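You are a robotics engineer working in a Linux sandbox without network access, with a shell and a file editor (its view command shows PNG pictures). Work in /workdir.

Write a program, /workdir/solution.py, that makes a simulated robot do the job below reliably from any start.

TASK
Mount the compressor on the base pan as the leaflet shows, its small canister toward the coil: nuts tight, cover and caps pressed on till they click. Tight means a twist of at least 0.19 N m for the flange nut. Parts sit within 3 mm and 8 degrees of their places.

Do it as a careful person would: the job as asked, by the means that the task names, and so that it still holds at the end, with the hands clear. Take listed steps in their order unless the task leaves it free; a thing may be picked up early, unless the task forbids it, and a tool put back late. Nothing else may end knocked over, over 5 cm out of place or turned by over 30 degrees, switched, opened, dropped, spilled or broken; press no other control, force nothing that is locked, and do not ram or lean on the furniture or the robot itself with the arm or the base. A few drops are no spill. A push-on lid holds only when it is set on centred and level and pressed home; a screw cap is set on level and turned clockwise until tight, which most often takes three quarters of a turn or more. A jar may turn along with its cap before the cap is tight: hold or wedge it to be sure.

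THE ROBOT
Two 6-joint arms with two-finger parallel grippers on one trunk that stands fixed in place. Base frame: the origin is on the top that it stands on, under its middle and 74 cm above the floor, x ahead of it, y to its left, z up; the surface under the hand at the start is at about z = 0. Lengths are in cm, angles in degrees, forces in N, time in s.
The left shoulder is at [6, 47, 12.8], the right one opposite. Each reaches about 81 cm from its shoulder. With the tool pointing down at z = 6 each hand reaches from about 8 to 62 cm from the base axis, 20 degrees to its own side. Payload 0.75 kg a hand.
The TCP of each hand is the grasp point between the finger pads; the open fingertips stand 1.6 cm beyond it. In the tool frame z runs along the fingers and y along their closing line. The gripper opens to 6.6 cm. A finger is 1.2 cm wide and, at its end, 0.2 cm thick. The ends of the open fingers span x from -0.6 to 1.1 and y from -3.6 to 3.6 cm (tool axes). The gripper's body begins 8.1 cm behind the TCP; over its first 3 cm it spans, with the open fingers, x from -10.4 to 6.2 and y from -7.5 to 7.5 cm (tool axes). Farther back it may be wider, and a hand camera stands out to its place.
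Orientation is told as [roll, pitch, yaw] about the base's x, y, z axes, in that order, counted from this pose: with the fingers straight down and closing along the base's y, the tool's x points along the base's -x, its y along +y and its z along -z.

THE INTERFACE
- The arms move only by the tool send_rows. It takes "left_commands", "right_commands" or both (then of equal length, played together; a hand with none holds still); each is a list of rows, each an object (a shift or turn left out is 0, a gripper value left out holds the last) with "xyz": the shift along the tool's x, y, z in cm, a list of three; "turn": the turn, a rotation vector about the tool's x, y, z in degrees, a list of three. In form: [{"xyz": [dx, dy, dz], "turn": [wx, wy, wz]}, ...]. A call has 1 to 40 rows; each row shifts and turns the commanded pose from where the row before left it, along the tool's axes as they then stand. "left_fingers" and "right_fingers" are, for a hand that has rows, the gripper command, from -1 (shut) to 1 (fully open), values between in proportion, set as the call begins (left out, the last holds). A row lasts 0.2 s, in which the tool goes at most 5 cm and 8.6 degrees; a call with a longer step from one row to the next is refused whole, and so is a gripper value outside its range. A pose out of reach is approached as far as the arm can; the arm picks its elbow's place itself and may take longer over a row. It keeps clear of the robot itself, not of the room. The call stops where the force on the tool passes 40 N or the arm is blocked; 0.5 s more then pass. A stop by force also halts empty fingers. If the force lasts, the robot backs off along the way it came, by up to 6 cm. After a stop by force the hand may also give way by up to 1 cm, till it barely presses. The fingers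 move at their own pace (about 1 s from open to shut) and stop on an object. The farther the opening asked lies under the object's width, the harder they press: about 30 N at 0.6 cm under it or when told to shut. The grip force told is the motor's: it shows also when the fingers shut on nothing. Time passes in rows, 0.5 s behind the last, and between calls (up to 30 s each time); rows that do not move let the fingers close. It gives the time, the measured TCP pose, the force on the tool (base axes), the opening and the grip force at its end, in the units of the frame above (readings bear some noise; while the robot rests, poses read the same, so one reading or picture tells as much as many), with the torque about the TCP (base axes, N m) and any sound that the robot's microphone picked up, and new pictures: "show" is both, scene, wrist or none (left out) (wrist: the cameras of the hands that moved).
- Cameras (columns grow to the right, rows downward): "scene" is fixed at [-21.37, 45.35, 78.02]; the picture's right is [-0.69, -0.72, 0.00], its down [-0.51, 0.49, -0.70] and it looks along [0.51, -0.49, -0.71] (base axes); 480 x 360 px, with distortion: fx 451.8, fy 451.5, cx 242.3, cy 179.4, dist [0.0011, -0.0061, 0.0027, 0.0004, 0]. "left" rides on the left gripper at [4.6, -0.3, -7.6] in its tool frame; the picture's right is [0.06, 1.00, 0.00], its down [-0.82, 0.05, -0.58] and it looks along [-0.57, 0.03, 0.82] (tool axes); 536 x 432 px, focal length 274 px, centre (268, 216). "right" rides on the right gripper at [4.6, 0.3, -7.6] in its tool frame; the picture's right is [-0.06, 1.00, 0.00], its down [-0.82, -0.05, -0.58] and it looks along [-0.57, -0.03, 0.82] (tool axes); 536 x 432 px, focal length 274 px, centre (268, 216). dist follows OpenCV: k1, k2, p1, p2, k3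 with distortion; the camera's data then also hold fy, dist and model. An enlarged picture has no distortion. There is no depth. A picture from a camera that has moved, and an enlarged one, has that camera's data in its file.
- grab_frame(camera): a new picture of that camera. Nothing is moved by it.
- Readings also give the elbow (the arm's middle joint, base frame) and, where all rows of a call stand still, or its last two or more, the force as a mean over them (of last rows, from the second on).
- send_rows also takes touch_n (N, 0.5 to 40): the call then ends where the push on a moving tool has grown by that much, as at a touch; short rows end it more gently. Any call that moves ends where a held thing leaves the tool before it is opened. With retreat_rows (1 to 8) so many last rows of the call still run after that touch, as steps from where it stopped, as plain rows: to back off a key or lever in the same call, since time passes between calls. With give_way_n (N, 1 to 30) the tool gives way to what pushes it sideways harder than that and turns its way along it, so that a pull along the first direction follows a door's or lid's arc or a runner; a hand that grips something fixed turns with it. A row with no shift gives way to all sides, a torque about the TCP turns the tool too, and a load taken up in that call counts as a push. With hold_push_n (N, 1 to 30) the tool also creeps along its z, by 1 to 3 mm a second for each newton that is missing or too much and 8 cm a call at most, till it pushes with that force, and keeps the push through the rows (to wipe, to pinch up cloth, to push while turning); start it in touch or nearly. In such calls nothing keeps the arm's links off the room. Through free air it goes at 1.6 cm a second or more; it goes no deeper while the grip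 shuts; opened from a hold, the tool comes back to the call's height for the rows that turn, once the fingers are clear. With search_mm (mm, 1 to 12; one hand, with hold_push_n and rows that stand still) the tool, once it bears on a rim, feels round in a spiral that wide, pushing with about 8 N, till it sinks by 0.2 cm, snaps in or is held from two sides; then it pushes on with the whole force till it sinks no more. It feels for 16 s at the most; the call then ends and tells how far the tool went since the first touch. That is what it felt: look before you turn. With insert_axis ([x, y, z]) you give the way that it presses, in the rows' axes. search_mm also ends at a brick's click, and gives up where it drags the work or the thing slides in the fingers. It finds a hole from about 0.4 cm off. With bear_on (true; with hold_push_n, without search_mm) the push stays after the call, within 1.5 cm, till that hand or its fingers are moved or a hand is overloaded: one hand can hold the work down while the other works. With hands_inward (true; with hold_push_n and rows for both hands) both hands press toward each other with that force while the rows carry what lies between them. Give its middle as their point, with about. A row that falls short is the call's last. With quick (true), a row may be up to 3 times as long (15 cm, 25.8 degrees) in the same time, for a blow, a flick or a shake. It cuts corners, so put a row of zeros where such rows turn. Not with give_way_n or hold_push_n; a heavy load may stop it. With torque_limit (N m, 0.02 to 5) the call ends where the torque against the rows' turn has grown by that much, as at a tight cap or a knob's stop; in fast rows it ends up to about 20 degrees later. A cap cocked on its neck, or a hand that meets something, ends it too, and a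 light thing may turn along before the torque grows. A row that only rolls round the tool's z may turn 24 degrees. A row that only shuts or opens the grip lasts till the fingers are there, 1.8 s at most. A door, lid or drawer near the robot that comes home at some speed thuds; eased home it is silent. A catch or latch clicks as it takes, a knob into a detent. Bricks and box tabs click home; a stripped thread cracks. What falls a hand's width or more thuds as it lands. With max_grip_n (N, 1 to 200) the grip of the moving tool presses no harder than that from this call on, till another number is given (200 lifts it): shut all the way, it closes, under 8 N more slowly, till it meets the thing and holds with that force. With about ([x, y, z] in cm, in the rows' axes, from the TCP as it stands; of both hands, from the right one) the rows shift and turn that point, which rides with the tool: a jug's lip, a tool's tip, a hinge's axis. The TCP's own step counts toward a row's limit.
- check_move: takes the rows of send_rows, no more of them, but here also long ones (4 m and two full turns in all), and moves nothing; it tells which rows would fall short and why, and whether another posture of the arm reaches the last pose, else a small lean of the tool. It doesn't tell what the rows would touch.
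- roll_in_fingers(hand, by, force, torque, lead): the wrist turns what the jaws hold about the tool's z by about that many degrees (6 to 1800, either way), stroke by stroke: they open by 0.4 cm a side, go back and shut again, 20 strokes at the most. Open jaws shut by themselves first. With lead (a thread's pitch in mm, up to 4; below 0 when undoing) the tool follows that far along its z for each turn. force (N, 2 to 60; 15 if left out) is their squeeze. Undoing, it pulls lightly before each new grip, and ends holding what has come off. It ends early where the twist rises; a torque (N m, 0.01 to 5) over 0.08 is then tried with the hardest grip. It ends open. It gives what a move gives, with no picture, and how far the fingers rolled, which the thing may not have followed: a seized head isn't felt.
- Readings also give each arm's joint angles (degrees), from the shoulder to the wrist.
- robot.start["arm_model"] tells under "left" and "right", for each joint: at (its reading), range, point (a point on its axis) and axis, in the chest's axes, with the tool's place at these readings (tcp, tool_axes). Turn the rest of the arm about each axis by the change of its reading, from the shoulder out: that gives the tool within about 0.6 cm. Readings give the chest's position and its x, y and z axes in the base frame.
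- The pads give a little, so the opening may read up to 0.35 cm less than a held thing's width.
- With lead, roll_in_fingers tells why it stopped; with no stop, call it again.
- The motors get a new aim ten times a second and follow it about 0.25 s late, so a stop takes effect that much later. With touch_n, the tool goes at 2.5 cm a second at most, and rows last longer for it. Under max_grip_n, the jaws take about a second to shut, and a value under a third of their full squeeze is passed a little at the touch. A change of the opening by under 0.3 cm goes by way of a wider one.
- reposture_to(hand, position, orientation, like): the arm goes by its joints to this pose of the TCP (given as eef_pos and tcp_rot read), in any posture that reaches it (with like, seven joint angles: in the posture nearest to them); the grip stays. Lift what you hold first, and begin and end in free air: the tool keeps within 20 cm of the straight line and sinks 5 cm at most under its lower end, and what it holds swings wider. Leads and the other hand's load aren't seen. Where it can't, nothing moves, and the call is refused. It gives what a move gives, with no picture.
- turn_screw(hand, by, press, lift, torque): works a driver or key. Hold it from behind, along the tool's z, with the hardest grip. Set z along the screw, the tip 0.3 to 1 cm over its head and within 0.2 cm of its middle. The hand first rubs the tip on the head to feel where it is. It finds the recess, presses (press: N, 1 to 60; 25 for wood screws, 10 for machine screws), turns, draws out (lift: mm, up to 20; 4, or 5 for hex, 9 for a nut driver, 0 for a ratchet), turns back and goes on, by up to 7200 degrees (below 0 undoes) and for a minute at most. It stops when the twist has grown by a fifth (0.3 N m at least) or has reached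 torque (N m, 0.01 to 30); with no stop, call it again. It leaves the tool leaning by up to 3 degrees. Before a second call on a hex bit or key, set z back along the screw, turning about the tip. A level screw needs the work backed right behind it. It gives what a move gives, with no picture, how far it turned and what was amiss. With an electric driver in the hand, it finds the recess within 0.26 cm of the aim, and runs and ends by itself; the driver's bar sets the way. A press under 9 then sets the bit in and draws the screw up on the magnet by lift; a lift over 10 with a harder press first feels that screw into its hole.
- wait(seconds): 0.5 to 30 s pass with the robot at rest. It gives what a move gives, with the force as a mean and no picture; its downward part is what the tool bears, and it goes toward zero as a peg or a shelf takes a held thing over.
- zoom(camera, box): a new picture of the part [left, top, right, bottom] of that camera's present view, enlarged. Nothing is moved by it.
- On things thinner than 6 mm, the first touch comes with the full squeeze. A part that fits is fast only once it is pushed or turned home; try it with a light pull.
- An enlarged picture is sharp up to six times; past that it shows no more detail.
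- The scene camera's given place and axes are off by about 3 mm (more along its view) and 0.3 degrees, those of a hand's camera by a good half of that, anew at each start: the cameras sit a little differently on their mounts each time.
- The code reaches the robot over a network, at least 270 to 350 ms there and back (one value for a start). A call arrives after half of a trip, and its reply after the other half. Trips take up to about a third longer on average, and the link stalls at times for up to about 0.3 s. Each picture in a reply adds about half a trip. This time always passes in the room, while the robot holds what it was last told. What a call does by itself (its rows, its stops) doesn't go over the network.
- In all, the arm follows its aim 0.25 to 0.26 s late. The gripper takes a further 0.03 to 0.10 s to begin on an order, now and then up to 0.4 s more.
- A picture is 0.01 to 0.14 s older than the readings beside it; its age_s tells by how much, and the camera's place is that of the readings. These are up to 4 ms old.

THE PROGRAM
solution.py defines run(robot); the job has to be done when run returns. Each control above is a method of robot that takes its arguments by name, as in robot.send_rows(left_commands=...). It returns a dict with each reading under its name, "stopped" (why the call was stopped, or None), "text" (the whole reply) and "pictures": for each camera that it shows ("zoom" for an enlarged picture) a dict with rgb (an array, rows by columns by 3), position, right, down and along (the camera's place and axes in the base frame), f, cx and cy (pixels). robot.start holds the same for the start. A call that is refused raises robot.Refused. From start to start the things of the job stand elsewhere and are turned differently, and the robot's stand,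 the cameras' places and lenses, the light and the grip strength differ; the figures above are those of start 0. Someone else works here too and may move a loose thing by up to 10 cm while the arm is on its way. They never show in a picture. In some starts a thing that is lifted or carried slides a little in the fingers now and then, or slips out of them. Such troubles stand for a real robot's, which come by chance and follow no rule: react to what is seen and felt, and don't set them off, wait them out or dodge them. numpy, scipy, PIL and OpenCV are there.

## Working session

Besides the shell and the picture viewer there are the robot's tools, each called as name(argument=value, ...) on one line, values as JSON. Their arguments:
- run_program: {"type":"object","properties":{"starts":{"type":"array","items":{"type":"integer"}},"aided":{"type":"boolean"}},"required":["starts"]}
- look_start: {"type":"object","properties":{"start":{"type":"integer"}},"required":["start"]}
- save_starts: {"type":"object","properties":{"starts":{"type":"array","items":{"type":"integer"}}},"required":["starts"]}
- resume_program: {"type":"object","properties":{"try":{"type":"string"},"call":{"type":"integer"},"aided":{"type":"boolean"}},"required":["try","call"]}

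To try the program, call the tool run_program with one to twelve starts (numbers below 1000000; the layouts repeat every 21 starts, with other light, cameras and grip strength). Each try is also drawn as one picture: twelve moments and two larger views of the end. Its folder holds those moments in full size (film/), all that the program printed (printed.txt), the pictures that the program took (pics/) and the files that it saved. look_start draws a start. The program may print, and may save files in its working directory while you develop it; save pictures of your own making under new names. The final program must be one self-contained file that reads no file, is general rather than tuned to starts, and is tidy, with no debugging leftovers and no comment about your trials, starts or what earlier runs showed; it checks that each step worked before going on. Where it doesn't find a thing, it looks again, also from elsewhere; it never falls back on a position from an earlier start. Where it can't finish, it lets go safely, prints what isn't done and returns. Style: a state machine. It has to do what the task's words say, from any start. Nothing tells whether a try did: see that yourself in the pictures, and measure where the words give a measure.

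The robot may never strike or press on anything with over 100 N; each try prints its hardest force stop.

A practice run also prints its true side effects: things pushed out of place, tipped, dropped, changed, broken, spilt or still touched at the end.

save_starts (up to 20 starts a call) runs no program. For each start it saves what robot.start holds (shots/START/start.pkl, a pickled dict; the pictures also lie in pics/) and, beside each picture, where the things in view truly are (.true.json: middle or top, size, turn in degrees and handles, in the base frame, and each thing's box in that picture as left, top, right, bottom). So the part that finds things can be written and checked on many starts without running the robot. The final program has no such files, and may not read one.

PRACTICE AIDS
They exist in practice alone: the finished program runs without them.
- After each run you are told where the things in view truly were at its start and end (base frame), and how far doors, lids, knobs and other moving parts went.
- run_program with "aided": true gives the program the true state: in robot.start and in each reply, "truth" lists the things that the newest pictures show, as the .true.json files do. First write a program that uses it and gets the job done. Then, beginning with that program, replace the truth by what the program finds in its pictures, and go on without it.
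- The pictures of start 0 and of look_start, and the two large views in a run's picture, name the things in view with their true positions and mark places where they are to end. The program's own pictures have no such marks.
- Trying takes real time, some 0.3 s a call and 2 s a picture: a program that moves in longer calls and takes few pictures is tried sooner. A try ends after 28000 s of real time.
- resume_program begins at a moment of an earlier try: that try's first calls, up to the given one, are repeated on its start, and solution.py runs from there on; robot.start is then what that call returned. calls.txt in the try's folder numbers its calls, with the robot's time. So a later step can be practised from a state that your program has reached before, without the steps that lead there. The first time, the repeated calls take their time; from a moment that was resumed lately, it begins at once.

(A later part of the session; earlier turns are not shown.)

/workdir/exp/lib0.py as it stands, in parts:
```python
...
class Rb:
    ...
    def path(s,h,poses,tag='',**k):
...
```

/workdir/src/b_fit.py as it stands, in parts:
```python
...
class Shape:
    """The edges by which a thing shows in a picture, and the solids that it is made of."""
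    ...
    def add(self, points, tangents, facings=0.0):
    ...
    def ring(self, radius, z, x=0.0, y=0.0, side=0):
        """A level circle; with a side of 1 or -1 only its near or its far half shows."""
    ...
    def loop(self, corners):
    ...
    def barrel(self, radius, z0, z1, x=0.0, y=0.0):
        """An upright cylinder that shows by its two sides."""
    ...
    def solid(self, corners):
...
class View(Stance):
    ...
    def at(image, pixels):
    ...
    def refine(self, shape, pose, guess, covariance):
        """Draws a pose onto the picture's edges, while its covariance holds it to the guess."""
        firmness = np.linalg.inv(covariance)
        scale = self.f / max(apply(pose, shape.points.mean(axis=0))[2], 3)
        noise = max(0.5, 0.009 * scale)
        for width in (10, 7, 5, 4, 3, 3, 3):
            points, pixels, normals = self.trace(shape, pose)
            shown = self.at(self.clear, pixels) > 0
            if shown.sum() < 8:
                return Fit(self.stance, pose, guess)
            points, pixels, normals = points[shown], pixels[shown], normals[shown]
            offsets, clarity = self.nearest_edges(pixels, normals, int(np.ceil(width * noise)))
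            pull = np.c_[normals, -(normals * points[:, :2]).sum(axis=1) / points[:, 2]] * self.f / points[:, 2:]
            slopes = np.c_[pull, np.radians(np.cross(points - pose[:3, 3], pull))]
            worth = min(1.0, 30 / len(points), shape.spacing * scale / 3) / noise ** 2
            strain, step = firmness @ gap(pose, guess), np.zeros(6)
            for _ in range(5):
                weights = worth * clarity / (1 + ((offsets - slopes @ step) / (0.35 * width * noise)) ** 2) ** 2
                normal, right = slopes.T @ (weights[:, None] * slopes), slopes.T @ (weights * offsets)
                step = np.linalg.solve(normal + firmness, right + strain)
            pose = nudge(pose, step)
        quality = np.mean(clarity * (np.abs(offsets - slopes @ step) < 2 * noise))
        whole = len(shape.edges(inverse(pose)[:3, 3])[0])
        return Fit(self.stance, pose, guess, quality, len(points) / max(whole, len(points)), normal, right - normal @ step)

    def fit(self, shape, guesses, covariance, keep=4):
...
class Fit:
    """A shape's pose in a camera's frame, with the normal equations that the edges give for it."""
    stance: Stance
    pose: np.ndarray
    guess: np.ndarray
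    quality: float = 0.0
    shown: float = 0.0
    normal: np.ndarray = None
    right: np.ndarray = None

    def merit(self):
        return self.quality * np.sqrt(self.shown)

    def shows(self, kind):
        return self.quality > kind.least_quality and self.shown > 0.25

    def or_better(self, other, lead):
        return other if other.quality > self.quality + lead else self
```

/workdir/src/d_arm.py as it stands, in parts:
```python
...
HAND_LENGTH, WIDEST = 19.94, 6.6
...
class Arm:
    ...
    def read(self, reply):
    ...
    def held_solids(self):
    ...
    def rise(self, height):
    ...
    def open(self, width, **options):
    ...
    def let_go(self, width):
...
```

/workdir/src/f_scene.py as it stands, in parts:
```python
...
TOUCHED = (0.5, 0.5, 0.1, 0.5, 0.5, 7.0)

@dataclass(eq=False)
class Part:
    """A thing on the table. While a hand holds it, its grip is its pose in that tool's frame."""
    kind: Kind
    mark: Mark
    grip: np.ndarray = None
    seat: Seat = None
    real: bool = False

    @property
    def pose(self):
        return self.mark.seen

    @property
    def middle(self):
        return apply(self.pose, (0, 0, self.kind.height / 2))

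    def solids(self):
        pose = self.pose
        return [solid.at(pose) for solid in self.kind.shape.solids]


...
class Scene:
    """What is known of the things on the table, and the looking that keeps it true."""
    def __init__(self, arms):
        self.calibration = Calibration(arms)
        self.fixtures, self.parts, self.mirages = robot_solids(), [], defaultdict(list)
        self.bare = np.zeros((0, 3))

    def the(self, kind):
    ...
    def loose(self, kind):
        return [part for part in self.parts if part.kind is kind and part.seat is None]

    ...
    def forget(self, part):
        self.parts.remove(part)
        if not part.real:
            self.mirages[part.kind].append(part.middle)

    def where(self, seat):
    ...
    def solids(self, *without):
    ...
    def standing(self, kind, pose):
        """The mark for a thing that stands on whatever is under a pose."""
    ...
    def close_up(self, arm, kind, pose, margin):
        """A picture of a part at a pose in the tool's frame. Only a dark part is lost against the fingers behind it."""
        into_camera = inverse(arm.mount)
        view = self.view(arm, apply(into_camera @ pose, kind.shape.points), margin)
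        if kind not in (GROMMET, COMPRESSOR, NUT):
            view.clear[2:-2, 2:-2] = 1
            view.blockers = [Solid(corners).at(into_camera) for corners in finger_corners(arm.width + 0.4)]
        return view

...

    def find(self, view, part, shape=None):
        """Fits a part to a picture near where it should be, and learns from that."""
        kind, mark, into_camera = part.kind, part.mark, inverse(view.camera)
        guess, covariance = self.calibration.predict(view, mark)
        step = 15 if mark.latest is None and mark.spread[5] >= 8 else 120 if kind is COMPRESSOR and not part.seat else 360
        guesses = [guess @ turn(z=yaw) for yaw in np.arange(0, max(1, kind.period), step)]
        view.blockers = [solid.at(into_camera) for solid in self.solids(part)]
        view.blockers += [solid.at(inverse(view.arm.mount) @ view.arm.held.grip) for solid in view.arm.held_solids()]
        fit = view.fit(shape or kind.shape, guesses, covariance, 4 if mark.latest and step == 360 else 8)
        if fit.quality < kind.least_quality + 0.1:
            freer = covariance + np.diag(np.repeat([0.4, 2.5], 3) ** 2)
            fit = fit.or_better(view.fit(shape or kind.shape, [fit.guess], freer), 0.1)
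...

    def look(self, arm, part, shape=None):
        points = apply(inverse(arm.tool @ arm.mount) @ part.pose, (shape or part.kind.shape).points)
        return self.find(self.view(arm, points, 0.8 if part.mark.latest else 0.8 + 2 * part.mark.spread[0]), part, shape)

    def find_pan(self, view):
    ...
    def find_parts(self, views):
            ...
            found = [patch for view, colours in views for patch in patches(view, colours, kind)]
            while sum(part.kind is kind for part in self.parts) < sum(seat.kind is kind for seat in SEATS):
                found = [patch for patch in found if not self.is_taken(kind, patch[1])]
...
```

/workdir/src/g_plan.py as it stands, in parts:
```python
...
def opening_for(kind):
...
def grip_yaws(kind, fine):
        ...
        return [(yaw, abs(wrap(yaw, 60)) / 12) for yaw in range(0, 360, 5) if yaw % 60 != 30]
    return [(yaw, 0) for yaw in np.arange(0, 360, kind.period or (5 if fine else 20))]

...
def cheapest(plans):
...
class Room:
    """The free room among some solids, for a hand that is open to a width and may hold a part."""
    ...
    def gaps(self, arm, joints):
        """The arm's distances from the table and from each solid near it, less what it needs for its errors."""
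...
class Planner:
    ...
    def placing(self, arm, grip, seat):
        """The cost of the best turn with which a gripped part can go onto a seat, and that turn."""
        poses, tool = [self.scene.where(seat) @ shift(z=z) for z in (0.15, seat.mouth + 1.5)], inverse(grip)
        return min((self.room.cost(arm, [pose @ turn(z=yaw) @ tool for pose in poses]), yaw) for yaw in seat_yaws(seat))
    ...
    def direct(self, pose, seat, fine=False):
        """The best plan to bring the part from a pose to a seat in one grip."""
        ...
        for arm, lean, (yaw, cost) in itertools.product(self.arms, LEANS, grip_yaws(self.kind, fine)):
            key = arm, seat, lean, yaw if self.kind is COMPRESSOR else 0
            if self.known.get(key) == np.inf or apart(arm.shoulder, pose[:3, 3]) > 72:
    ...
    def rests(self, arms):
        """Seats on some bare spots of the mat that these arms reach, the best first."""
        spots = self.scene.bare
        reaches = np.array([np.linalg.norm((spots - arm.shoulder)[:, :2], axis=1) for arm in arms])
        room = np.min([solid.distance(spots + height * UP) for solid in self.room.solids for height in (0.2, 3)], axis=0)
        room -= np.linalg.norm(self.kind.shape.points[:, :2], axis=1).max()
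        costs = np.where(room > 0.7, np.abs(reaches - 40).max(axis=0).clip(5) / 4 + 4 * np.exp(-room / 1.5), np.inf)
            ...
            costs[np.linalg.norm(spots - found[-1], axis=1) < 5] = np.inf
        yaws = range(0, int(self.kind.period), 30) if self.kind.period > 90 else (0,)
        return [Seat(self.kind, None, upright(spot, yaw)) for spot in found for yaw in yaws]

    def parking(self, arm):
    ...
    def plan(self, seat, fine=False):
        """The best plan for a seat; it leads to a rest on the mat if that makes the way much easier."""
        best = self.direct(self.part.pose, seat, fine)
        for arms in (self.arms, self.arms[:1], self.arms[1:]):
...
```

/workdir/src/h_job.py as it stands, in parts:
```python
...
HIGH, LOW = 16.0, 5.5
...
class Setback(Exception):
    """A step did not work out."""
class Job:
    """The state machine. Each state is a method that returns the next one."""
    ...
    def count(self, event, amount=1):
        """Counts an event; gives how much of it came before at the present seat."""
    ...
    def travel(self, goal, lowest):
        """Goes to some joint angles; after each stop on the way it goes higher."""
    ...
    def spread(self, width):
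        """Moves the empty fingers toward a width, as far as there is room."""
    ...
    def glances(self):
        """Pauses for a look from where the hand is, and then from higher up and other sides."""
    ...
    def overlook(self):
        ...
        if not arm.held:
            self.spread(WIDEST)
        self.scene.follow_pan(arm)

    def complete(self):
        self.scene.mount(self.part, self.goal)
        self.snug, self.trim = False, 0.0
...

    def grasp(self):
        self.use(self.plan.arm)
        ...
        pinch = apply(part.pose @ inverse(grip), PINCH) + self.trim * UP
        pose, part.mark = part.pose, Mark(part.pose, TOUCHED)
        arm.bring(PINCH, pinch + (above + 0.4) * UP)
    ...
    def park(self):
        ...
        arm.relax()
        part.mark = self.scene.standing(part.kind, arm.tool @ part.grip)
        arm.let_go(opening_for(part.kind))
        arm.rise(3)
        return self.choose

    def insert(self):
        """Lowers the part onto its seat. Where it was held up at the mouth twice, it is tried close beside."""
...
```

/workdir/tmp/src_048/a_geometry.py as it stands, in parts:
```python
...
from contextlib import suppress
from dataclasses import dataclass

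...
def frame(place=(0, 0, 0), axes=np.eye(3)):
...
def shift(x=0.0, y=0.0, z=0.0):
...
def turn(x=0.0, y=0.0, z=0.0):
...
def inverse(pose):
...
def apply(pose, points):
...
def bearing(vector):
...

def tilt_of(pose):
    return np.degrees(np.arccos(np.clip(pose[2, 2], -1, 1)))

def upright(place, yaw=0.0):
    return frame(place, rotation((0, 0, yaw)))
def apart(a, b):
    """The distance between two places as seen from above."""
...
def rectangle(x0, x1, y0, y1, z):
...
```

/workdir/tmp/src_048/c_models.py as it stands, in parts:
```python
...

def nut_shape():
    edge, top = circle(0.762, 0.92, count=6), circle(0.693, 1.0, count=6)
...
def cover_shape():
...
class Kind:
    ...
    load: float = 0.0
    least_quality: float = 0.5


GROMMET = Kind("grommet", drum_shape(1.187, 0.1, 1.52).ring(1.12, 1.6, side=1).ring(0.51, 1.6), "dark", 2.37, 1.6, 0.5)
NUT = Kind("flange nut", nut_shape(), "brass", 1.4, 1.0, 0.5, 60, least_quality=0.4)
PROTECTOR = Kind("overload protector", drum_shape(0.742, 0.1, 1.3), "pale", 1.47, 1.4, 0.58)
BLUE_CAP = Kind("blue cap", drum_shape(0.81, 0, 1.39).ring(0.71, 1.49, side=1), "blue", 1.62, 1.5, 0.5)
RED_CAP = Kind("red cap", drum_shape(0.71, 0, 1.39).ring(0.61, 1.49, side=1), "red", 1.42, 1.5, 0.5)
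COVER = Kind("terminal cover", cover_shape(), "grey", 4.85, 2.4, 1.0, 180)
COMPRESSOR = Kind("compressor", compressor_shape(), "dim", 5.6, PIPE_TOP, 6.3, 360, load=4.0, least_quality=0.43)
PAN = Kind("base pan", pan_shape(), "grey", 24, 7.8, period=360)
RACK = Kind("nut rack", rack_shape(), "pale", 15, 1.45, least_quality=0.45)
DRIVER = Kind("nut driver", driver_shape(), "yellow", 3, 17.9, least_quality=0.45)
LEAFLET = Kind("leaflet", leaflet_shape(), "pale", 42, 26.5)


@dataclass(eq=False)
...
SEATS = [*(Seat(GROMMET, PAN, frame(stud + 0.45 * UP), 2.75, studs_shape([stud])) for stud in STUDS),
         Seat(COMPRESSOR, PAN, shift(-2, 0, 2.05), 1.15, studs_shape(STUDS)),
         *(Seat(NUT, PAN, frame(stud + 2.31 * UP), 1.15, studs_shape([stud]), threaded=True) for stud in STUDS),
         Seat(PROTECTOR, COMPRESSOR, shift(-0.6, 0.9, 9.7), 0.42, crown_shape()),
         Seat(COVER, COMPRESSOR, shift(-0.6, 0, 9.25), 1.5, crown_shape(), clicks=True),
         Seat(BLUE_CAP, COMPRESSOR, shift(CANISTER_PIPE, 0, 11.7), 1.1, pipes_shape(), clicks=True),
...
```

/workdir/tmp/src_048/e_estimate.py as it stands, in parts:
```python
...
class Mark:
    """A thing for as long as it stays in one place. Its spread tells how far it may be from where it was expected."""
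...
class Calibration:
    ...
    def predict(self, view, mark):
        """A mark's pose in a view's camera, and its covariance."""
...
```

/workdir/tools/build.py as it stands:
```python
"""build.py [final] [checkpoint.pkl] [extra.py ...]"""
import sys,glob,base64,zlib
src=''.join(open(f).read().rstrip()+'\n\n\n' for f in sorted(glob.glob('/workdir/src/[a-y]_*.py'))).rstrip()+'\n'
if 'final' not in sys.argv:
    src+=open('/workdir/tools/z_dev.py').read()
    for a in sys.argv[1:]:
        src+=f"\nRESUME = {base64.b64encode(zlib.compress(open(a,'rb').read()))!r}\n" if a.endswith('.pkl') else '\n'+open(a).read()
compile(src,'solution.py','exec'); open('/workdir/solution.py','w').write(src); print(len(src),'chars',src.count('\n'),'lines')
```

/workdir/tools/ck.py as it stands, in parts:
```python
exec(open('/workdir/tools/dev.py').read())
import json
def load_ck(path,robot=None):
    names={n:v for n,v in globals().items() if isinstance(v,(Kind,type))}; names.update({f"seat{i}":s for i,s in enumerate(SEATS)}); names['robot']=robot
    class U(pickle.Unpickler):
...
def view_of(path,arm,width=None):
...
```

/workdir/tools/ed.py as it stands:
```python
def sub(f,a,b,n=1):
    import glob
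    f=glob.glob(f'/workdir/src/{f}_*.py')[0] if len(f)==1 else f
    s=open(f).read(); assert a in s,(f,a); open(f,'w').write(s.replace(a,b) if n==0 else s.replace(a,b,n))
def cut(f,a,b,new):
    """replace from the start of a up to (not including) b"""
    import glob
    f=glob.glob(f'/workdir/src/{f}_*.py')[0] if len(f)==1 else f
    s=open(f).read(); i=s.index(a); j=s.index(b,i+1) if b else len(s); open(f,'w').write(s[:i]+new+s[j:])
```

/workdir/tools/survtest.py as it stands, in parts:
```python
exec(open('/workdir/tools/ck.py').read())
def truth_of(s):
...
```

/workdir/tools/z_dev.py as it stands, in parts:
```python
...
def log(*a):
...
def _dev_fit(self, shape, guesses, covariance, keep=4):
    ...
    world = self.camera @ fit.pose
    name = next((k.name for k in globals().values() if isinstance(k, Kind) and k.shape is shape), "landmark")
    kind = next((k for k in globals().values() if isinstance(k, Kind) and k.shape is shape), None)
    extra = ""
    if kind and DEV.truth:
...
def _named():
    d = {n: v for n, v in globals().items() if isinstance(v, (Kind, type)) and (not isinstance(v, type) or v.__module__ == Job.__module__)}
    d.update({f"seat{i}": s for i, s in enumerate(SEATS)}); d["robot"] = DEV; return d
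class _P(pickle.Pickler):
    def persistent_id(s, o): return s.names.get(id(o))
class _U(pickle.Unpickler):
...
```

View /workdir/tmp/m.png

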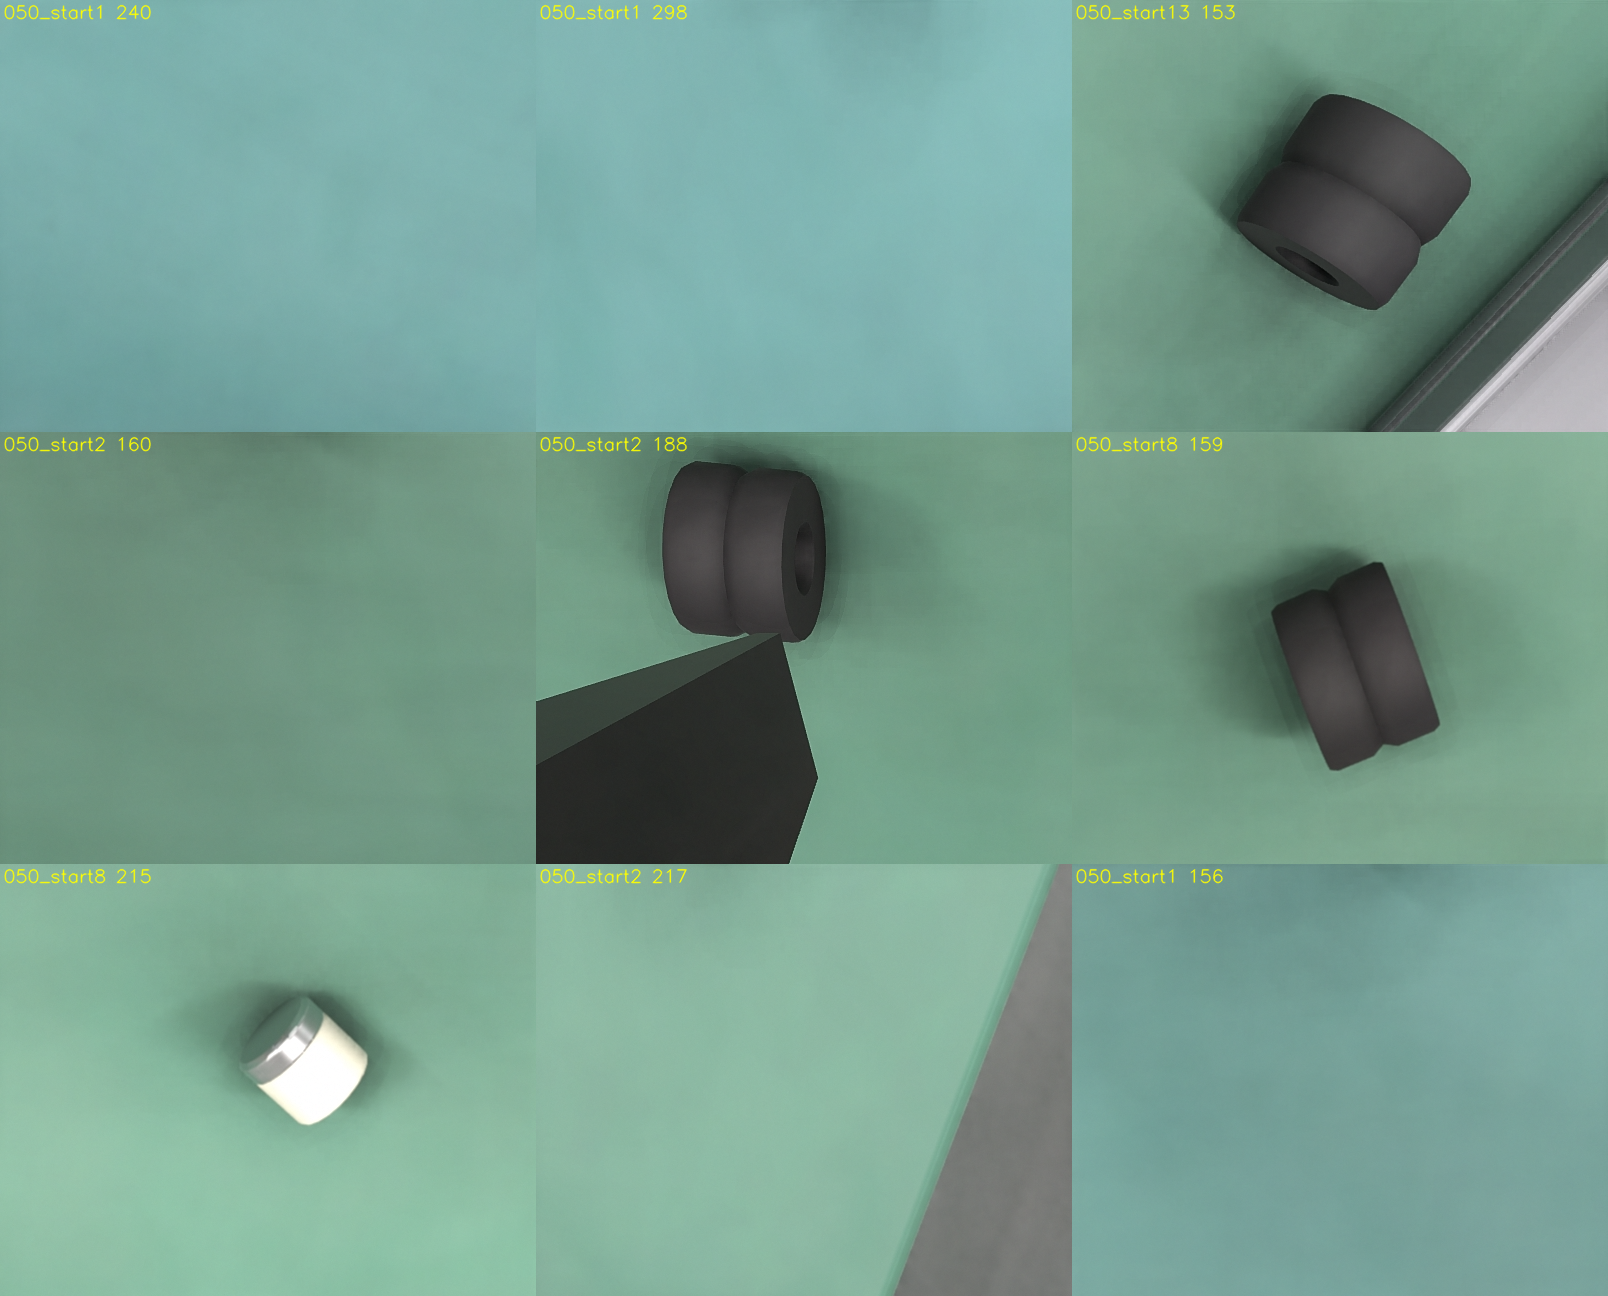

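```bash
cd /workdir && cp -r src tmp/src_050 && cat > tmp/e52.py <<'E'
import sys; sys.path.insert(0,'tools')
from ed import *
sub('a','import dataclass','import dataclass, replace')
sub('b','''@dataclass
class Stance:''','''class TurnedShape:
    """A shape at a pose in another frame."""

    def __init__(self, shape, pose):
        self.shape, self.pose, self.spacing = shape, pose, shape.spacing
        self.points, self.solids = apply(pose, shape.points), [solid.at(pose) for solid in shape.solids]

    def edges(self, eye):
        points, tangents = self.shape.edges(apply(inverse(self.pose), eye))
        return apply(self.pose, points), tangents @ self.pose[:3, :3].T


@dataclass
class Stance:''')
sub('b','''        whole = len(shape.edges(inverse(pose)[:3, 3])[0])
        return Fit(self.stance, pose, guess, quality, len(points) / max(whole, len(points)), normal, right - normal @ step)
''','''        shown = len(points) / max(len(points), len(shape.edges(inverse(pose)[:3, 3])[0]))
        return Fit(self.stance, pose, guess, quality, shown, len(points) * shape.spacing, normal, right - normal @ step)
''')
sub('b','''    shown: float = 0.0
''','''    shown: float = 0.0
    length: float = 0.0
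''')
sub('c','''def nut_shape():''','''def can_shape(radius, height):
    """A cylinder's edges, as seen from any side."""
    return Shape(0.05).ring(radius, 0).barrel(radius, 0, height).ring(radius, height)


def nut_shape():''')
sub('c','''    least_quality: float = 0.5

''','''    least_quality: float = 0.5
    righting: float = 0.0

    def tilted(self, angle):
        """The pose in which it touches a floor when it is tilted about its y axis."""
        pose = turn(y=angle) @ shift(z=-self.height / 2)
        return shift(z=-min(apply(pose, solid.corners)[:, 2].min() for solid in self.shape.solids)) @ pose

    def fallen(self, shape, *angles):
        """The kinds for this thing when it has fallen over by some angles. Tilted back far enough, it falls onto its next side."""
        shapes = [TurnedShape(shape, self.tilted(angle)) for angle in angles]
        heights = [shape.points[:, 2].max() for shape in shapes]
        return [replace(self, shape=shape, height=height, hold=max(0.25, height / 2 - 0.6), righting=-70,
                        period=self.period if angle == 180 else 360) for shape, height, angle in zip(shapes, heights, angles)]

''')
sub('c','''

@dataclass(eq=False)
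class Seat:''','''FALLEN = {GROMMET: GROMMET.fallen(can_shape(1.17, 1.58).ring(0.51, 0).ring(0.51, 1.6), 90),
          NUT: NUT.fallen(nut_shape().ring(0.892, 0).ring(0.47, 0), 105, 180),
          PROTECTOR: PROTECTOR.fallen(can_shape(0.742, 1.37).ring(0.742, 0.38), 90, 180),
          BLUE_CAP: BLUE_CAP.fallen(can_shape(0.81, 1.45).ring(0.5, 0), 90, 180),
          RED_CAP: RED_CAP.fallen(can_shape(0.71, 1.45).ring(0.4, 0), 90, 180),
          COVER: COVER.fallen(cover_shape().loop(rectangle(-1.25, 1.25, -2.2, 2.2, 0)), 90, 180)}


@dataclass(eq=False)
class Seat:''')
# scene
sub('f','''    real: bool = False
''','''    real: bool = False
    touched: bool = False
''')
sub('f','''        self.bare = np.zeros((0, 3))
''','''        self.bare, self.dropped = np.zeros((0, 3)), set()
''')
sub('f','''if part.kind is kind and part.seat is None]''','''if part.kind.name == kind.name and part.seat is None]''')
sub('f','''        if not part.real:
            self.mirages''','''        if part.touched:
            self.dropped.add(part.kind.name)
        elif not part.real:
            self.mirages''')
sub('f','''        if kind not in (GROMMET, COMPRESSOR, NUT):''','''        if kind.colour not in (GROMMET.colour, COMPRESSOR.colour, NUT.colour):''')
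sub('f','''            while sum(part.kind is kind for part in self.parts) < sum(seat.kind is kind for seat in SEATS):''','''            while len(self.loose(kind)) < sum(seat.kind is kind for seat in self.open_seats()):''')
cut('f','    def find(self, view, part','    def look(self','''    def match(self, view, part, shape=None):
        """Fits a part to a picture near where it should be; gives the fit, and whether that has it turned otherwise."""
        kind, mark, into_camera = part.kind, part.mark, inverse(view.camera)
        guess, covariance = self.calibration.predict(view, mark)
        step = 15 if mark.latest is None and mark.spread[5] >= 8 else 120 if kind is COMPRESSOR and not part.seat else 360
        guesses = [guess @ turn(z=yaw) for yaw in np.arange(0, max(1, kind.period), step)]
        view.blockers = [solid.at(into_camera) for solid in self.solids(part)]
        view.blockers += [solid.at(inverse(view.arm.mount) @ view.arm.held.grip) for solid in view.arm.held_solids()]
        fit = view.fit(shape or kind.shape, guesses, covariance, 4 if mark.latest and step == 360 else 8)
        if fit.quality < kind.least_quality + 0.1:
            freer = covariance + np.diag(np.repeat([0.4, 2.5], 3) ** 2)
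            fit = fit.or_better(view.fit(shape or kind.shape, [fit.guess], freer), 0.1)
        return fit, fit.guess is not guesses[0]

    def find(self, view, part, shape=None):
        """Tells whether a picture shows a part near where it should be, and learns from that."""
        fit, turned = self.match(view, part, shape)
        if fit.shows(part.kind):
            if turned:
                part.mark = Mark(view.camera @ fit.guess, part.mark.spread)
            self.calibration.add(part.mark, fit)
            part.real = True
        return fit.shows(part.kind)

    def find_any_way_up(self, views, part):
        """Replaces a part by the one, standing or fallen over, that suits some pictures best; tells whether any does."""
        def evidence(trial):
            return sum((fit.quality - 0.35) * fit.length for fit, _ in (self.match(view, trial) for view in views))

        self.parts.remove(part)
        trials = []
        for kind, view in itertools.product([part.kind] + FALLEN[part.kind], views):
            fit, _ = self.match(view, Part(kind, self.standing(kind, part.pose)))
            if fit.shows(kind):
                trials.append(Part(kind, Mark(self.standing(kind, view.camera @ fit.pose).pose, TOUCHED)))
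        self.parts.append(max(trials, key=evidence, default=part))
        if not any([self.find(view, self.parts[-1]) for view in views]):
            self.forget(self.parts[-1])
            return False
        return True

''')
sub('f','''    def look(self, arm, part, shape=None):
        points = apply(inverse(arm.tool @ arm.mount) @ part.pose, (shape or part.kind.shape).points)
        return self.find(self.view(arm, points, 0.8 if part.mark.latest else 0.8 + 2 * part.mark.spread[0]), part, shape)
''','''    def view_of(self, arm, part, shape=None):
        points = apply(inverse(arm.tool @ arm.mount) @ part.pose, (shape or part.kind.shape).points)
        return self.view(arm, points, 0.8 if part.mark.latest else 0.8 + 2 * part.mark.spread[0])

    def look(self, arm, part, shape=None):
        return self.find(self.view_of(arm, part, shape), part, shape)
''')
# planner
sub('g','''np.arange(0, 360, kind.period or (5 if fine else 20))]''','''np.arange(0, 360, min(180, kind.period) or (5 if fine else 20))]''')
sub('g','''yaw if self.kind is COMPRESSOR else 0''','''yaw if self.kind.period == 360 else 0''')
sub('g','''        yaws = range(0, int(self.kind.period), 30) if self.kind.period > 90 else (0,)
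        return [Seat(self.kind, None, upright(spot, yaw)) for spot in found for yaw in yaws]
''','''        yaws = range(0, 360 if kind.righting else int(kind.period) if kind.period > 90 else 1, 30)
        return [Seat(kind, None, upright(spot, yaw) @ kind.tilted(kind.righting)) for spot in found for yaw in yaws]
''')
sub('g','''that these arms reach, the best first."""
        spots = self.scene.bare''','''that these arms reach; for a fallen part they are tilted to right it."""
        spots, kind = self.scene.bare, self.kind''')
sub('g','np.linalg.norm(self.kind.shape.points[:, :2]','np.linalg.norm(kind.shape.points[:, :2]')
sub('g','''[self.scene.where(seat) @ shift(z=z) for z in (0.15''','''[shift(z=z) @ self.scene.where(seat) for z in (0.15''')
sub('g','''it leads to a rest on the mat if that makes the way much easier."""
''','''it leads to a rest on the mat for a fallen part, or if that makes the way much easier."""
        if self.kind.righting:
            return cheapest([self.direct(self.part.pose, rest) for arm in self.arms for rest in self.rests([arm])])
''')
# job
sub('h','''        self.spread(WIDEST)
        if not any(self.scene.look(arm, part) for _ in self.glances()):
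''','''        self.spread(WIDEST)
        if part.kind in FALLEN and part.kind.name in self.scene.dropped and not part.real:
            return self.inspect
        if not any(self.scene.look(arm, part) for _ in self.glances()):
''')
sub('h','''    def grasp(self):''','''    def inspect(self):
        """Looks at a part from all round, to see whether it has fallen over."""
        arm, part, views = self.arm, self.part, []
        room = Room(self.scene.solids(), arm.width)
        for yaw in range(-144, 180, 72):
            facing = upright(part.middle, bearing(part.middle - arm.shoulder) + yaw) @ turn(y=180)
            postures = [arm.posture(facing @ shift(0.5 * height, 0, -height)) for height in (6, 10, 14, 18)]
            for posture in [posture for posture in postures if room.gaps(arm, posture).min() > 1][:1]:
                self.travel(posture, LOW)
                views.append(self.scene.view_of(arm, part))
        if not self.scene.find_any_way_up(views, part):
            raise Setback("the part is not where it was seen")
        return self.choose

    def grasp(self):''')
sub('h','''        pose, part.mark = part.pose, Mark(part.pose, TOUCHED)''','''        pose, part.mark, part.touched = part.pose, Mark(part.pose, TOUCHED), True''')
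sub('h','''        part.mark = self.scene.standing(part.kind, arm.tool @ part.grip)
        arm.let_go(opening_for(part.kind))
        arm.rise(3)
''','''        part.mark = self.scene.standing(self.goal.kind, arm.tool @ part.grip @ shift(z=part.kind.height / 2))
        part.kind, part.real = self.goal.kind, part.kind is self.goal.kind
        arm.let_go(opening_for(part.kind))
        arm.rise(3)
        if self.count("rests") > 3:
            raise Setback("the part has been set down again and again")
''')
E
python3 tmp/e52.py && python3 - <<'E'
import re
s=open('/workdir/tools/z_dev.py').read()
s=s.replace('''    name = next((k.name for k in globals().values() if isinstance(k, Kind) and k.shape is shape), "landmark")
    kind = next((k for k in globals().values() if isinstance(k, Kind) and k.shape is shape), None)
''','''    kind = next((k for k in _named().values() if isinstance(k, Kind) and k.shape is shape), None)
    name = (kind.name + (f" T{tilt_of(shape.pose):.0f}" if kind.righting else "")) if kind else "landmark"
''')
s=s.replace('''d["robot"] = DEV; return d''','''d["robot"] = DEV
    d.update({f"{k.name}{i}": f for k, fs in FALLEN.items() for i, f in enumerate(fs)}); return d
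def tilt_of(pose): return np.degrees(np.arccos(np.clip(pose[2, 2], -1, 1)))''')
open('/workdir/tools/z_dev.py','w').write(s)
s=open('/workdir/tools/ck.py').read()
s=s.replace("names['robot']=robot","names['robot']=robot; names.update({f'{k.name}{i}': f for k, fs in FALLEN.items() for i, f in enumerate(fs)})")
s+="\ndef tilt_of(pose): return np.degrees(np.arccos(np.clip(pose[2, 2], -1, 1)))\n"
open('/workdir/tools/ck.py','w').write(s)
import sys; sys.path.insert(0,'/workdir/tools')
from ed import *
cut('a','def tilt_of','def upright','')
E
cat > exp/tip1.py <<'E'
# resume at the end of a drop run: right the given kinds, stop when each stands
MAXSET = 12
_choose = Job.choose
def open_seats(self): return TODO[:]
Scene.open_seats = open_seats
FRESH = set()
def choose(self):
    if not TODO: return None
    kind = TODO[0].kind
    if kind not in FRESH:
        FRESH.add(kind); self.scene.dropped.add(kind.name)
        for p in self.scene.loose(kind):
            p.real = False
            if WHERE.get(kind.name) and apart(p.middle, WHERE[kind.name]) > 3: p.seat = "x"
    elif any(p.real and p.kind is kind for p in self.scene.loose(kind)):
        log("STANDS", kind.name); TODO.pop(0); return self.choose
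    return _choose(self)
Job.choose = choose
WHERE = {}
E
echo 'TODO = [SEATS[10], SEATS[8], SEATS[9], SEATS[7]]' > exp/x.py; python3 tools/build.py $(ls runs/050_start1/ck_*choose.pkl | tail -1) exp/tip1.py exp/x.py; ls runs/050_start1/ck_*choose.pkl | tail -1
```

```text
330090 chars 2162 lines
runs/050_start1/ck_0298_choose.pkl
```

resume_program(try="050_start1", call=298, aided=true)

```text
start 1: the program ran to its end; ended at 2778 s after 870 calls; force stops 0; side effects: none; picture: runs/051_start1/film.png
truly, at the start (base frame, cm): compressor middle [29.8, 25.1, 6.4], turned -49.0 degrees; rubber grommet middle [30.0, -28.4, 0.8], turned 36.0 degrees; rubber grommet middle [8.8, -3.0, 0.8], turned -43.0 degrees; rubber grommet middle [16.6, -24.7, 0.8], turned -34.0 degrees; overload protector middle [36.2, 38.0, 0.7], turned -98.0 degrees; flange nut middle [14.6, -15.2, 0.5], turned -160.0 degrees; flange nut middle [13.8, -33.0, 0.5], turned 160.0 degrees; flange nut middle [37.9, -21.7, 0.5], turned 175.0 degrees; terminal cover middle [45.6, 28.0, 1.2], turned 99.0 degrees; red pipe cap middle [47.2, 10.7, 0.8], turned -160.0 degrees; blue pipe cap middle [44.8, 36.4, 0.8], turned -168.0 degrees; base pan middle [31.0, 0.0, 3.9], turned -90.0 degrees; leaflet middle [64.1, -7.9, 13.3], turned -84.0 degrees; nut driver middle [33.0, -39.0, 9.3], turned -90.0 degrees
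truly, at the end (base frame, cm): compressor middle [29.8, 25.1, 6.4], turned -49.0 degrees; rubber grommet middle [29.2, -26.4, 0.8], turned 41.0 degrees; rubber grommet middle [6.0, -17.1, 0.8], turned 46.0 degrees; rubber grommet middle [16.6, -24.7, 0.8], turned -34.0 degrees; flange nut middle [47.5, -32.5, 0.5], turned 120.0 degrees; flange nut middle [42.8, -18.4, 0.5], turned 126.0 degrees; flange nut middle [46.8, -48.2, 0.5], turned 82.0 degrees; terminal cover middle [27.3, 52.4, 1.2], turned 102.0 degrees; red pipe cap middle [49.4, 33.7, 0.8], turned 76.0 degrees; blue pipe cap middle [52.6, 47.0, 0.8], turned -143.0 degrees; nut driver middle [33.0, -39.0, 9.3], turned -90.0 degrees
316 red cap, choose: no hand has the reach and the room for it
596 red cap, park: the part has been set down again and again
653 red cap, park: the part has been set down again and again
708 red cap, park: the part has been set down again and again
766 red cap, park: the part has been set down again and again
824 red cap, park: the part has been set down again and again
881 red cap, park: the part has been set down again and again
937 red cap, park: the part has been set down again and again
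993 red cap, park: the part has been set down again and again
1051 red cap, park: the part has been set down again and again
1108 red cap, park: the part has been set down again and again
1162 red cap, park: the part has been set down again and again
1165 Not done: red cap
1165 Not done: terminal cover
1165 Not done: blue cap
1165 Not done: overload protector
```

```bash
cd /workdir && ls && wc -l src/*.py && ls tmp | head -50 && ls runs | tail -20
```

```text
exp
old
pics
runs
shots
solution.py
src
src_bak6
start0
tmp
tools
  166 src/a_geometry.py
  249 src/b_fit.py
  185 src/c_models.py
  266 src/d_arm.py
   80 src/e_estimate.py
  405 src/f_scene.py
  214 src/g_plan.py
  464 src/h_job.py
 2029 total
a.py
c40.pkl
cal1.pkl
cal1.py
cal2.pkl
cal2.py
cal3.py
cal4.py
cal5.py
colmaps.pkl
colmaps.py
colscore.py
d31.py
d39.py
d47.py
drv.py
drv2.py
drv3.py
e.py
e48.py
e49.py
e50.py
e51.py
e52.py
e70.py
e71.py
id1.py
id2.py
id3.py
id4.py
id5.py
id6.py
id7.py
id8.py
lay.py
m.png
m2.png
nutz.py
p1.txt
p2.txt
seq.pkl
src_042
src_048
src_050
stall.py
surv.py
t.py
t2.py
t3.py
t4.py
048_start32
048_start33
048_start35
048_start39
049_start34
049_start36
049_start37
049_start38
049_start39
049_start40
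049_start42
049_start47
049_start50
049_start52
049_start54
050_start1
050_start13
050_start2
050_start8
051_start1
```

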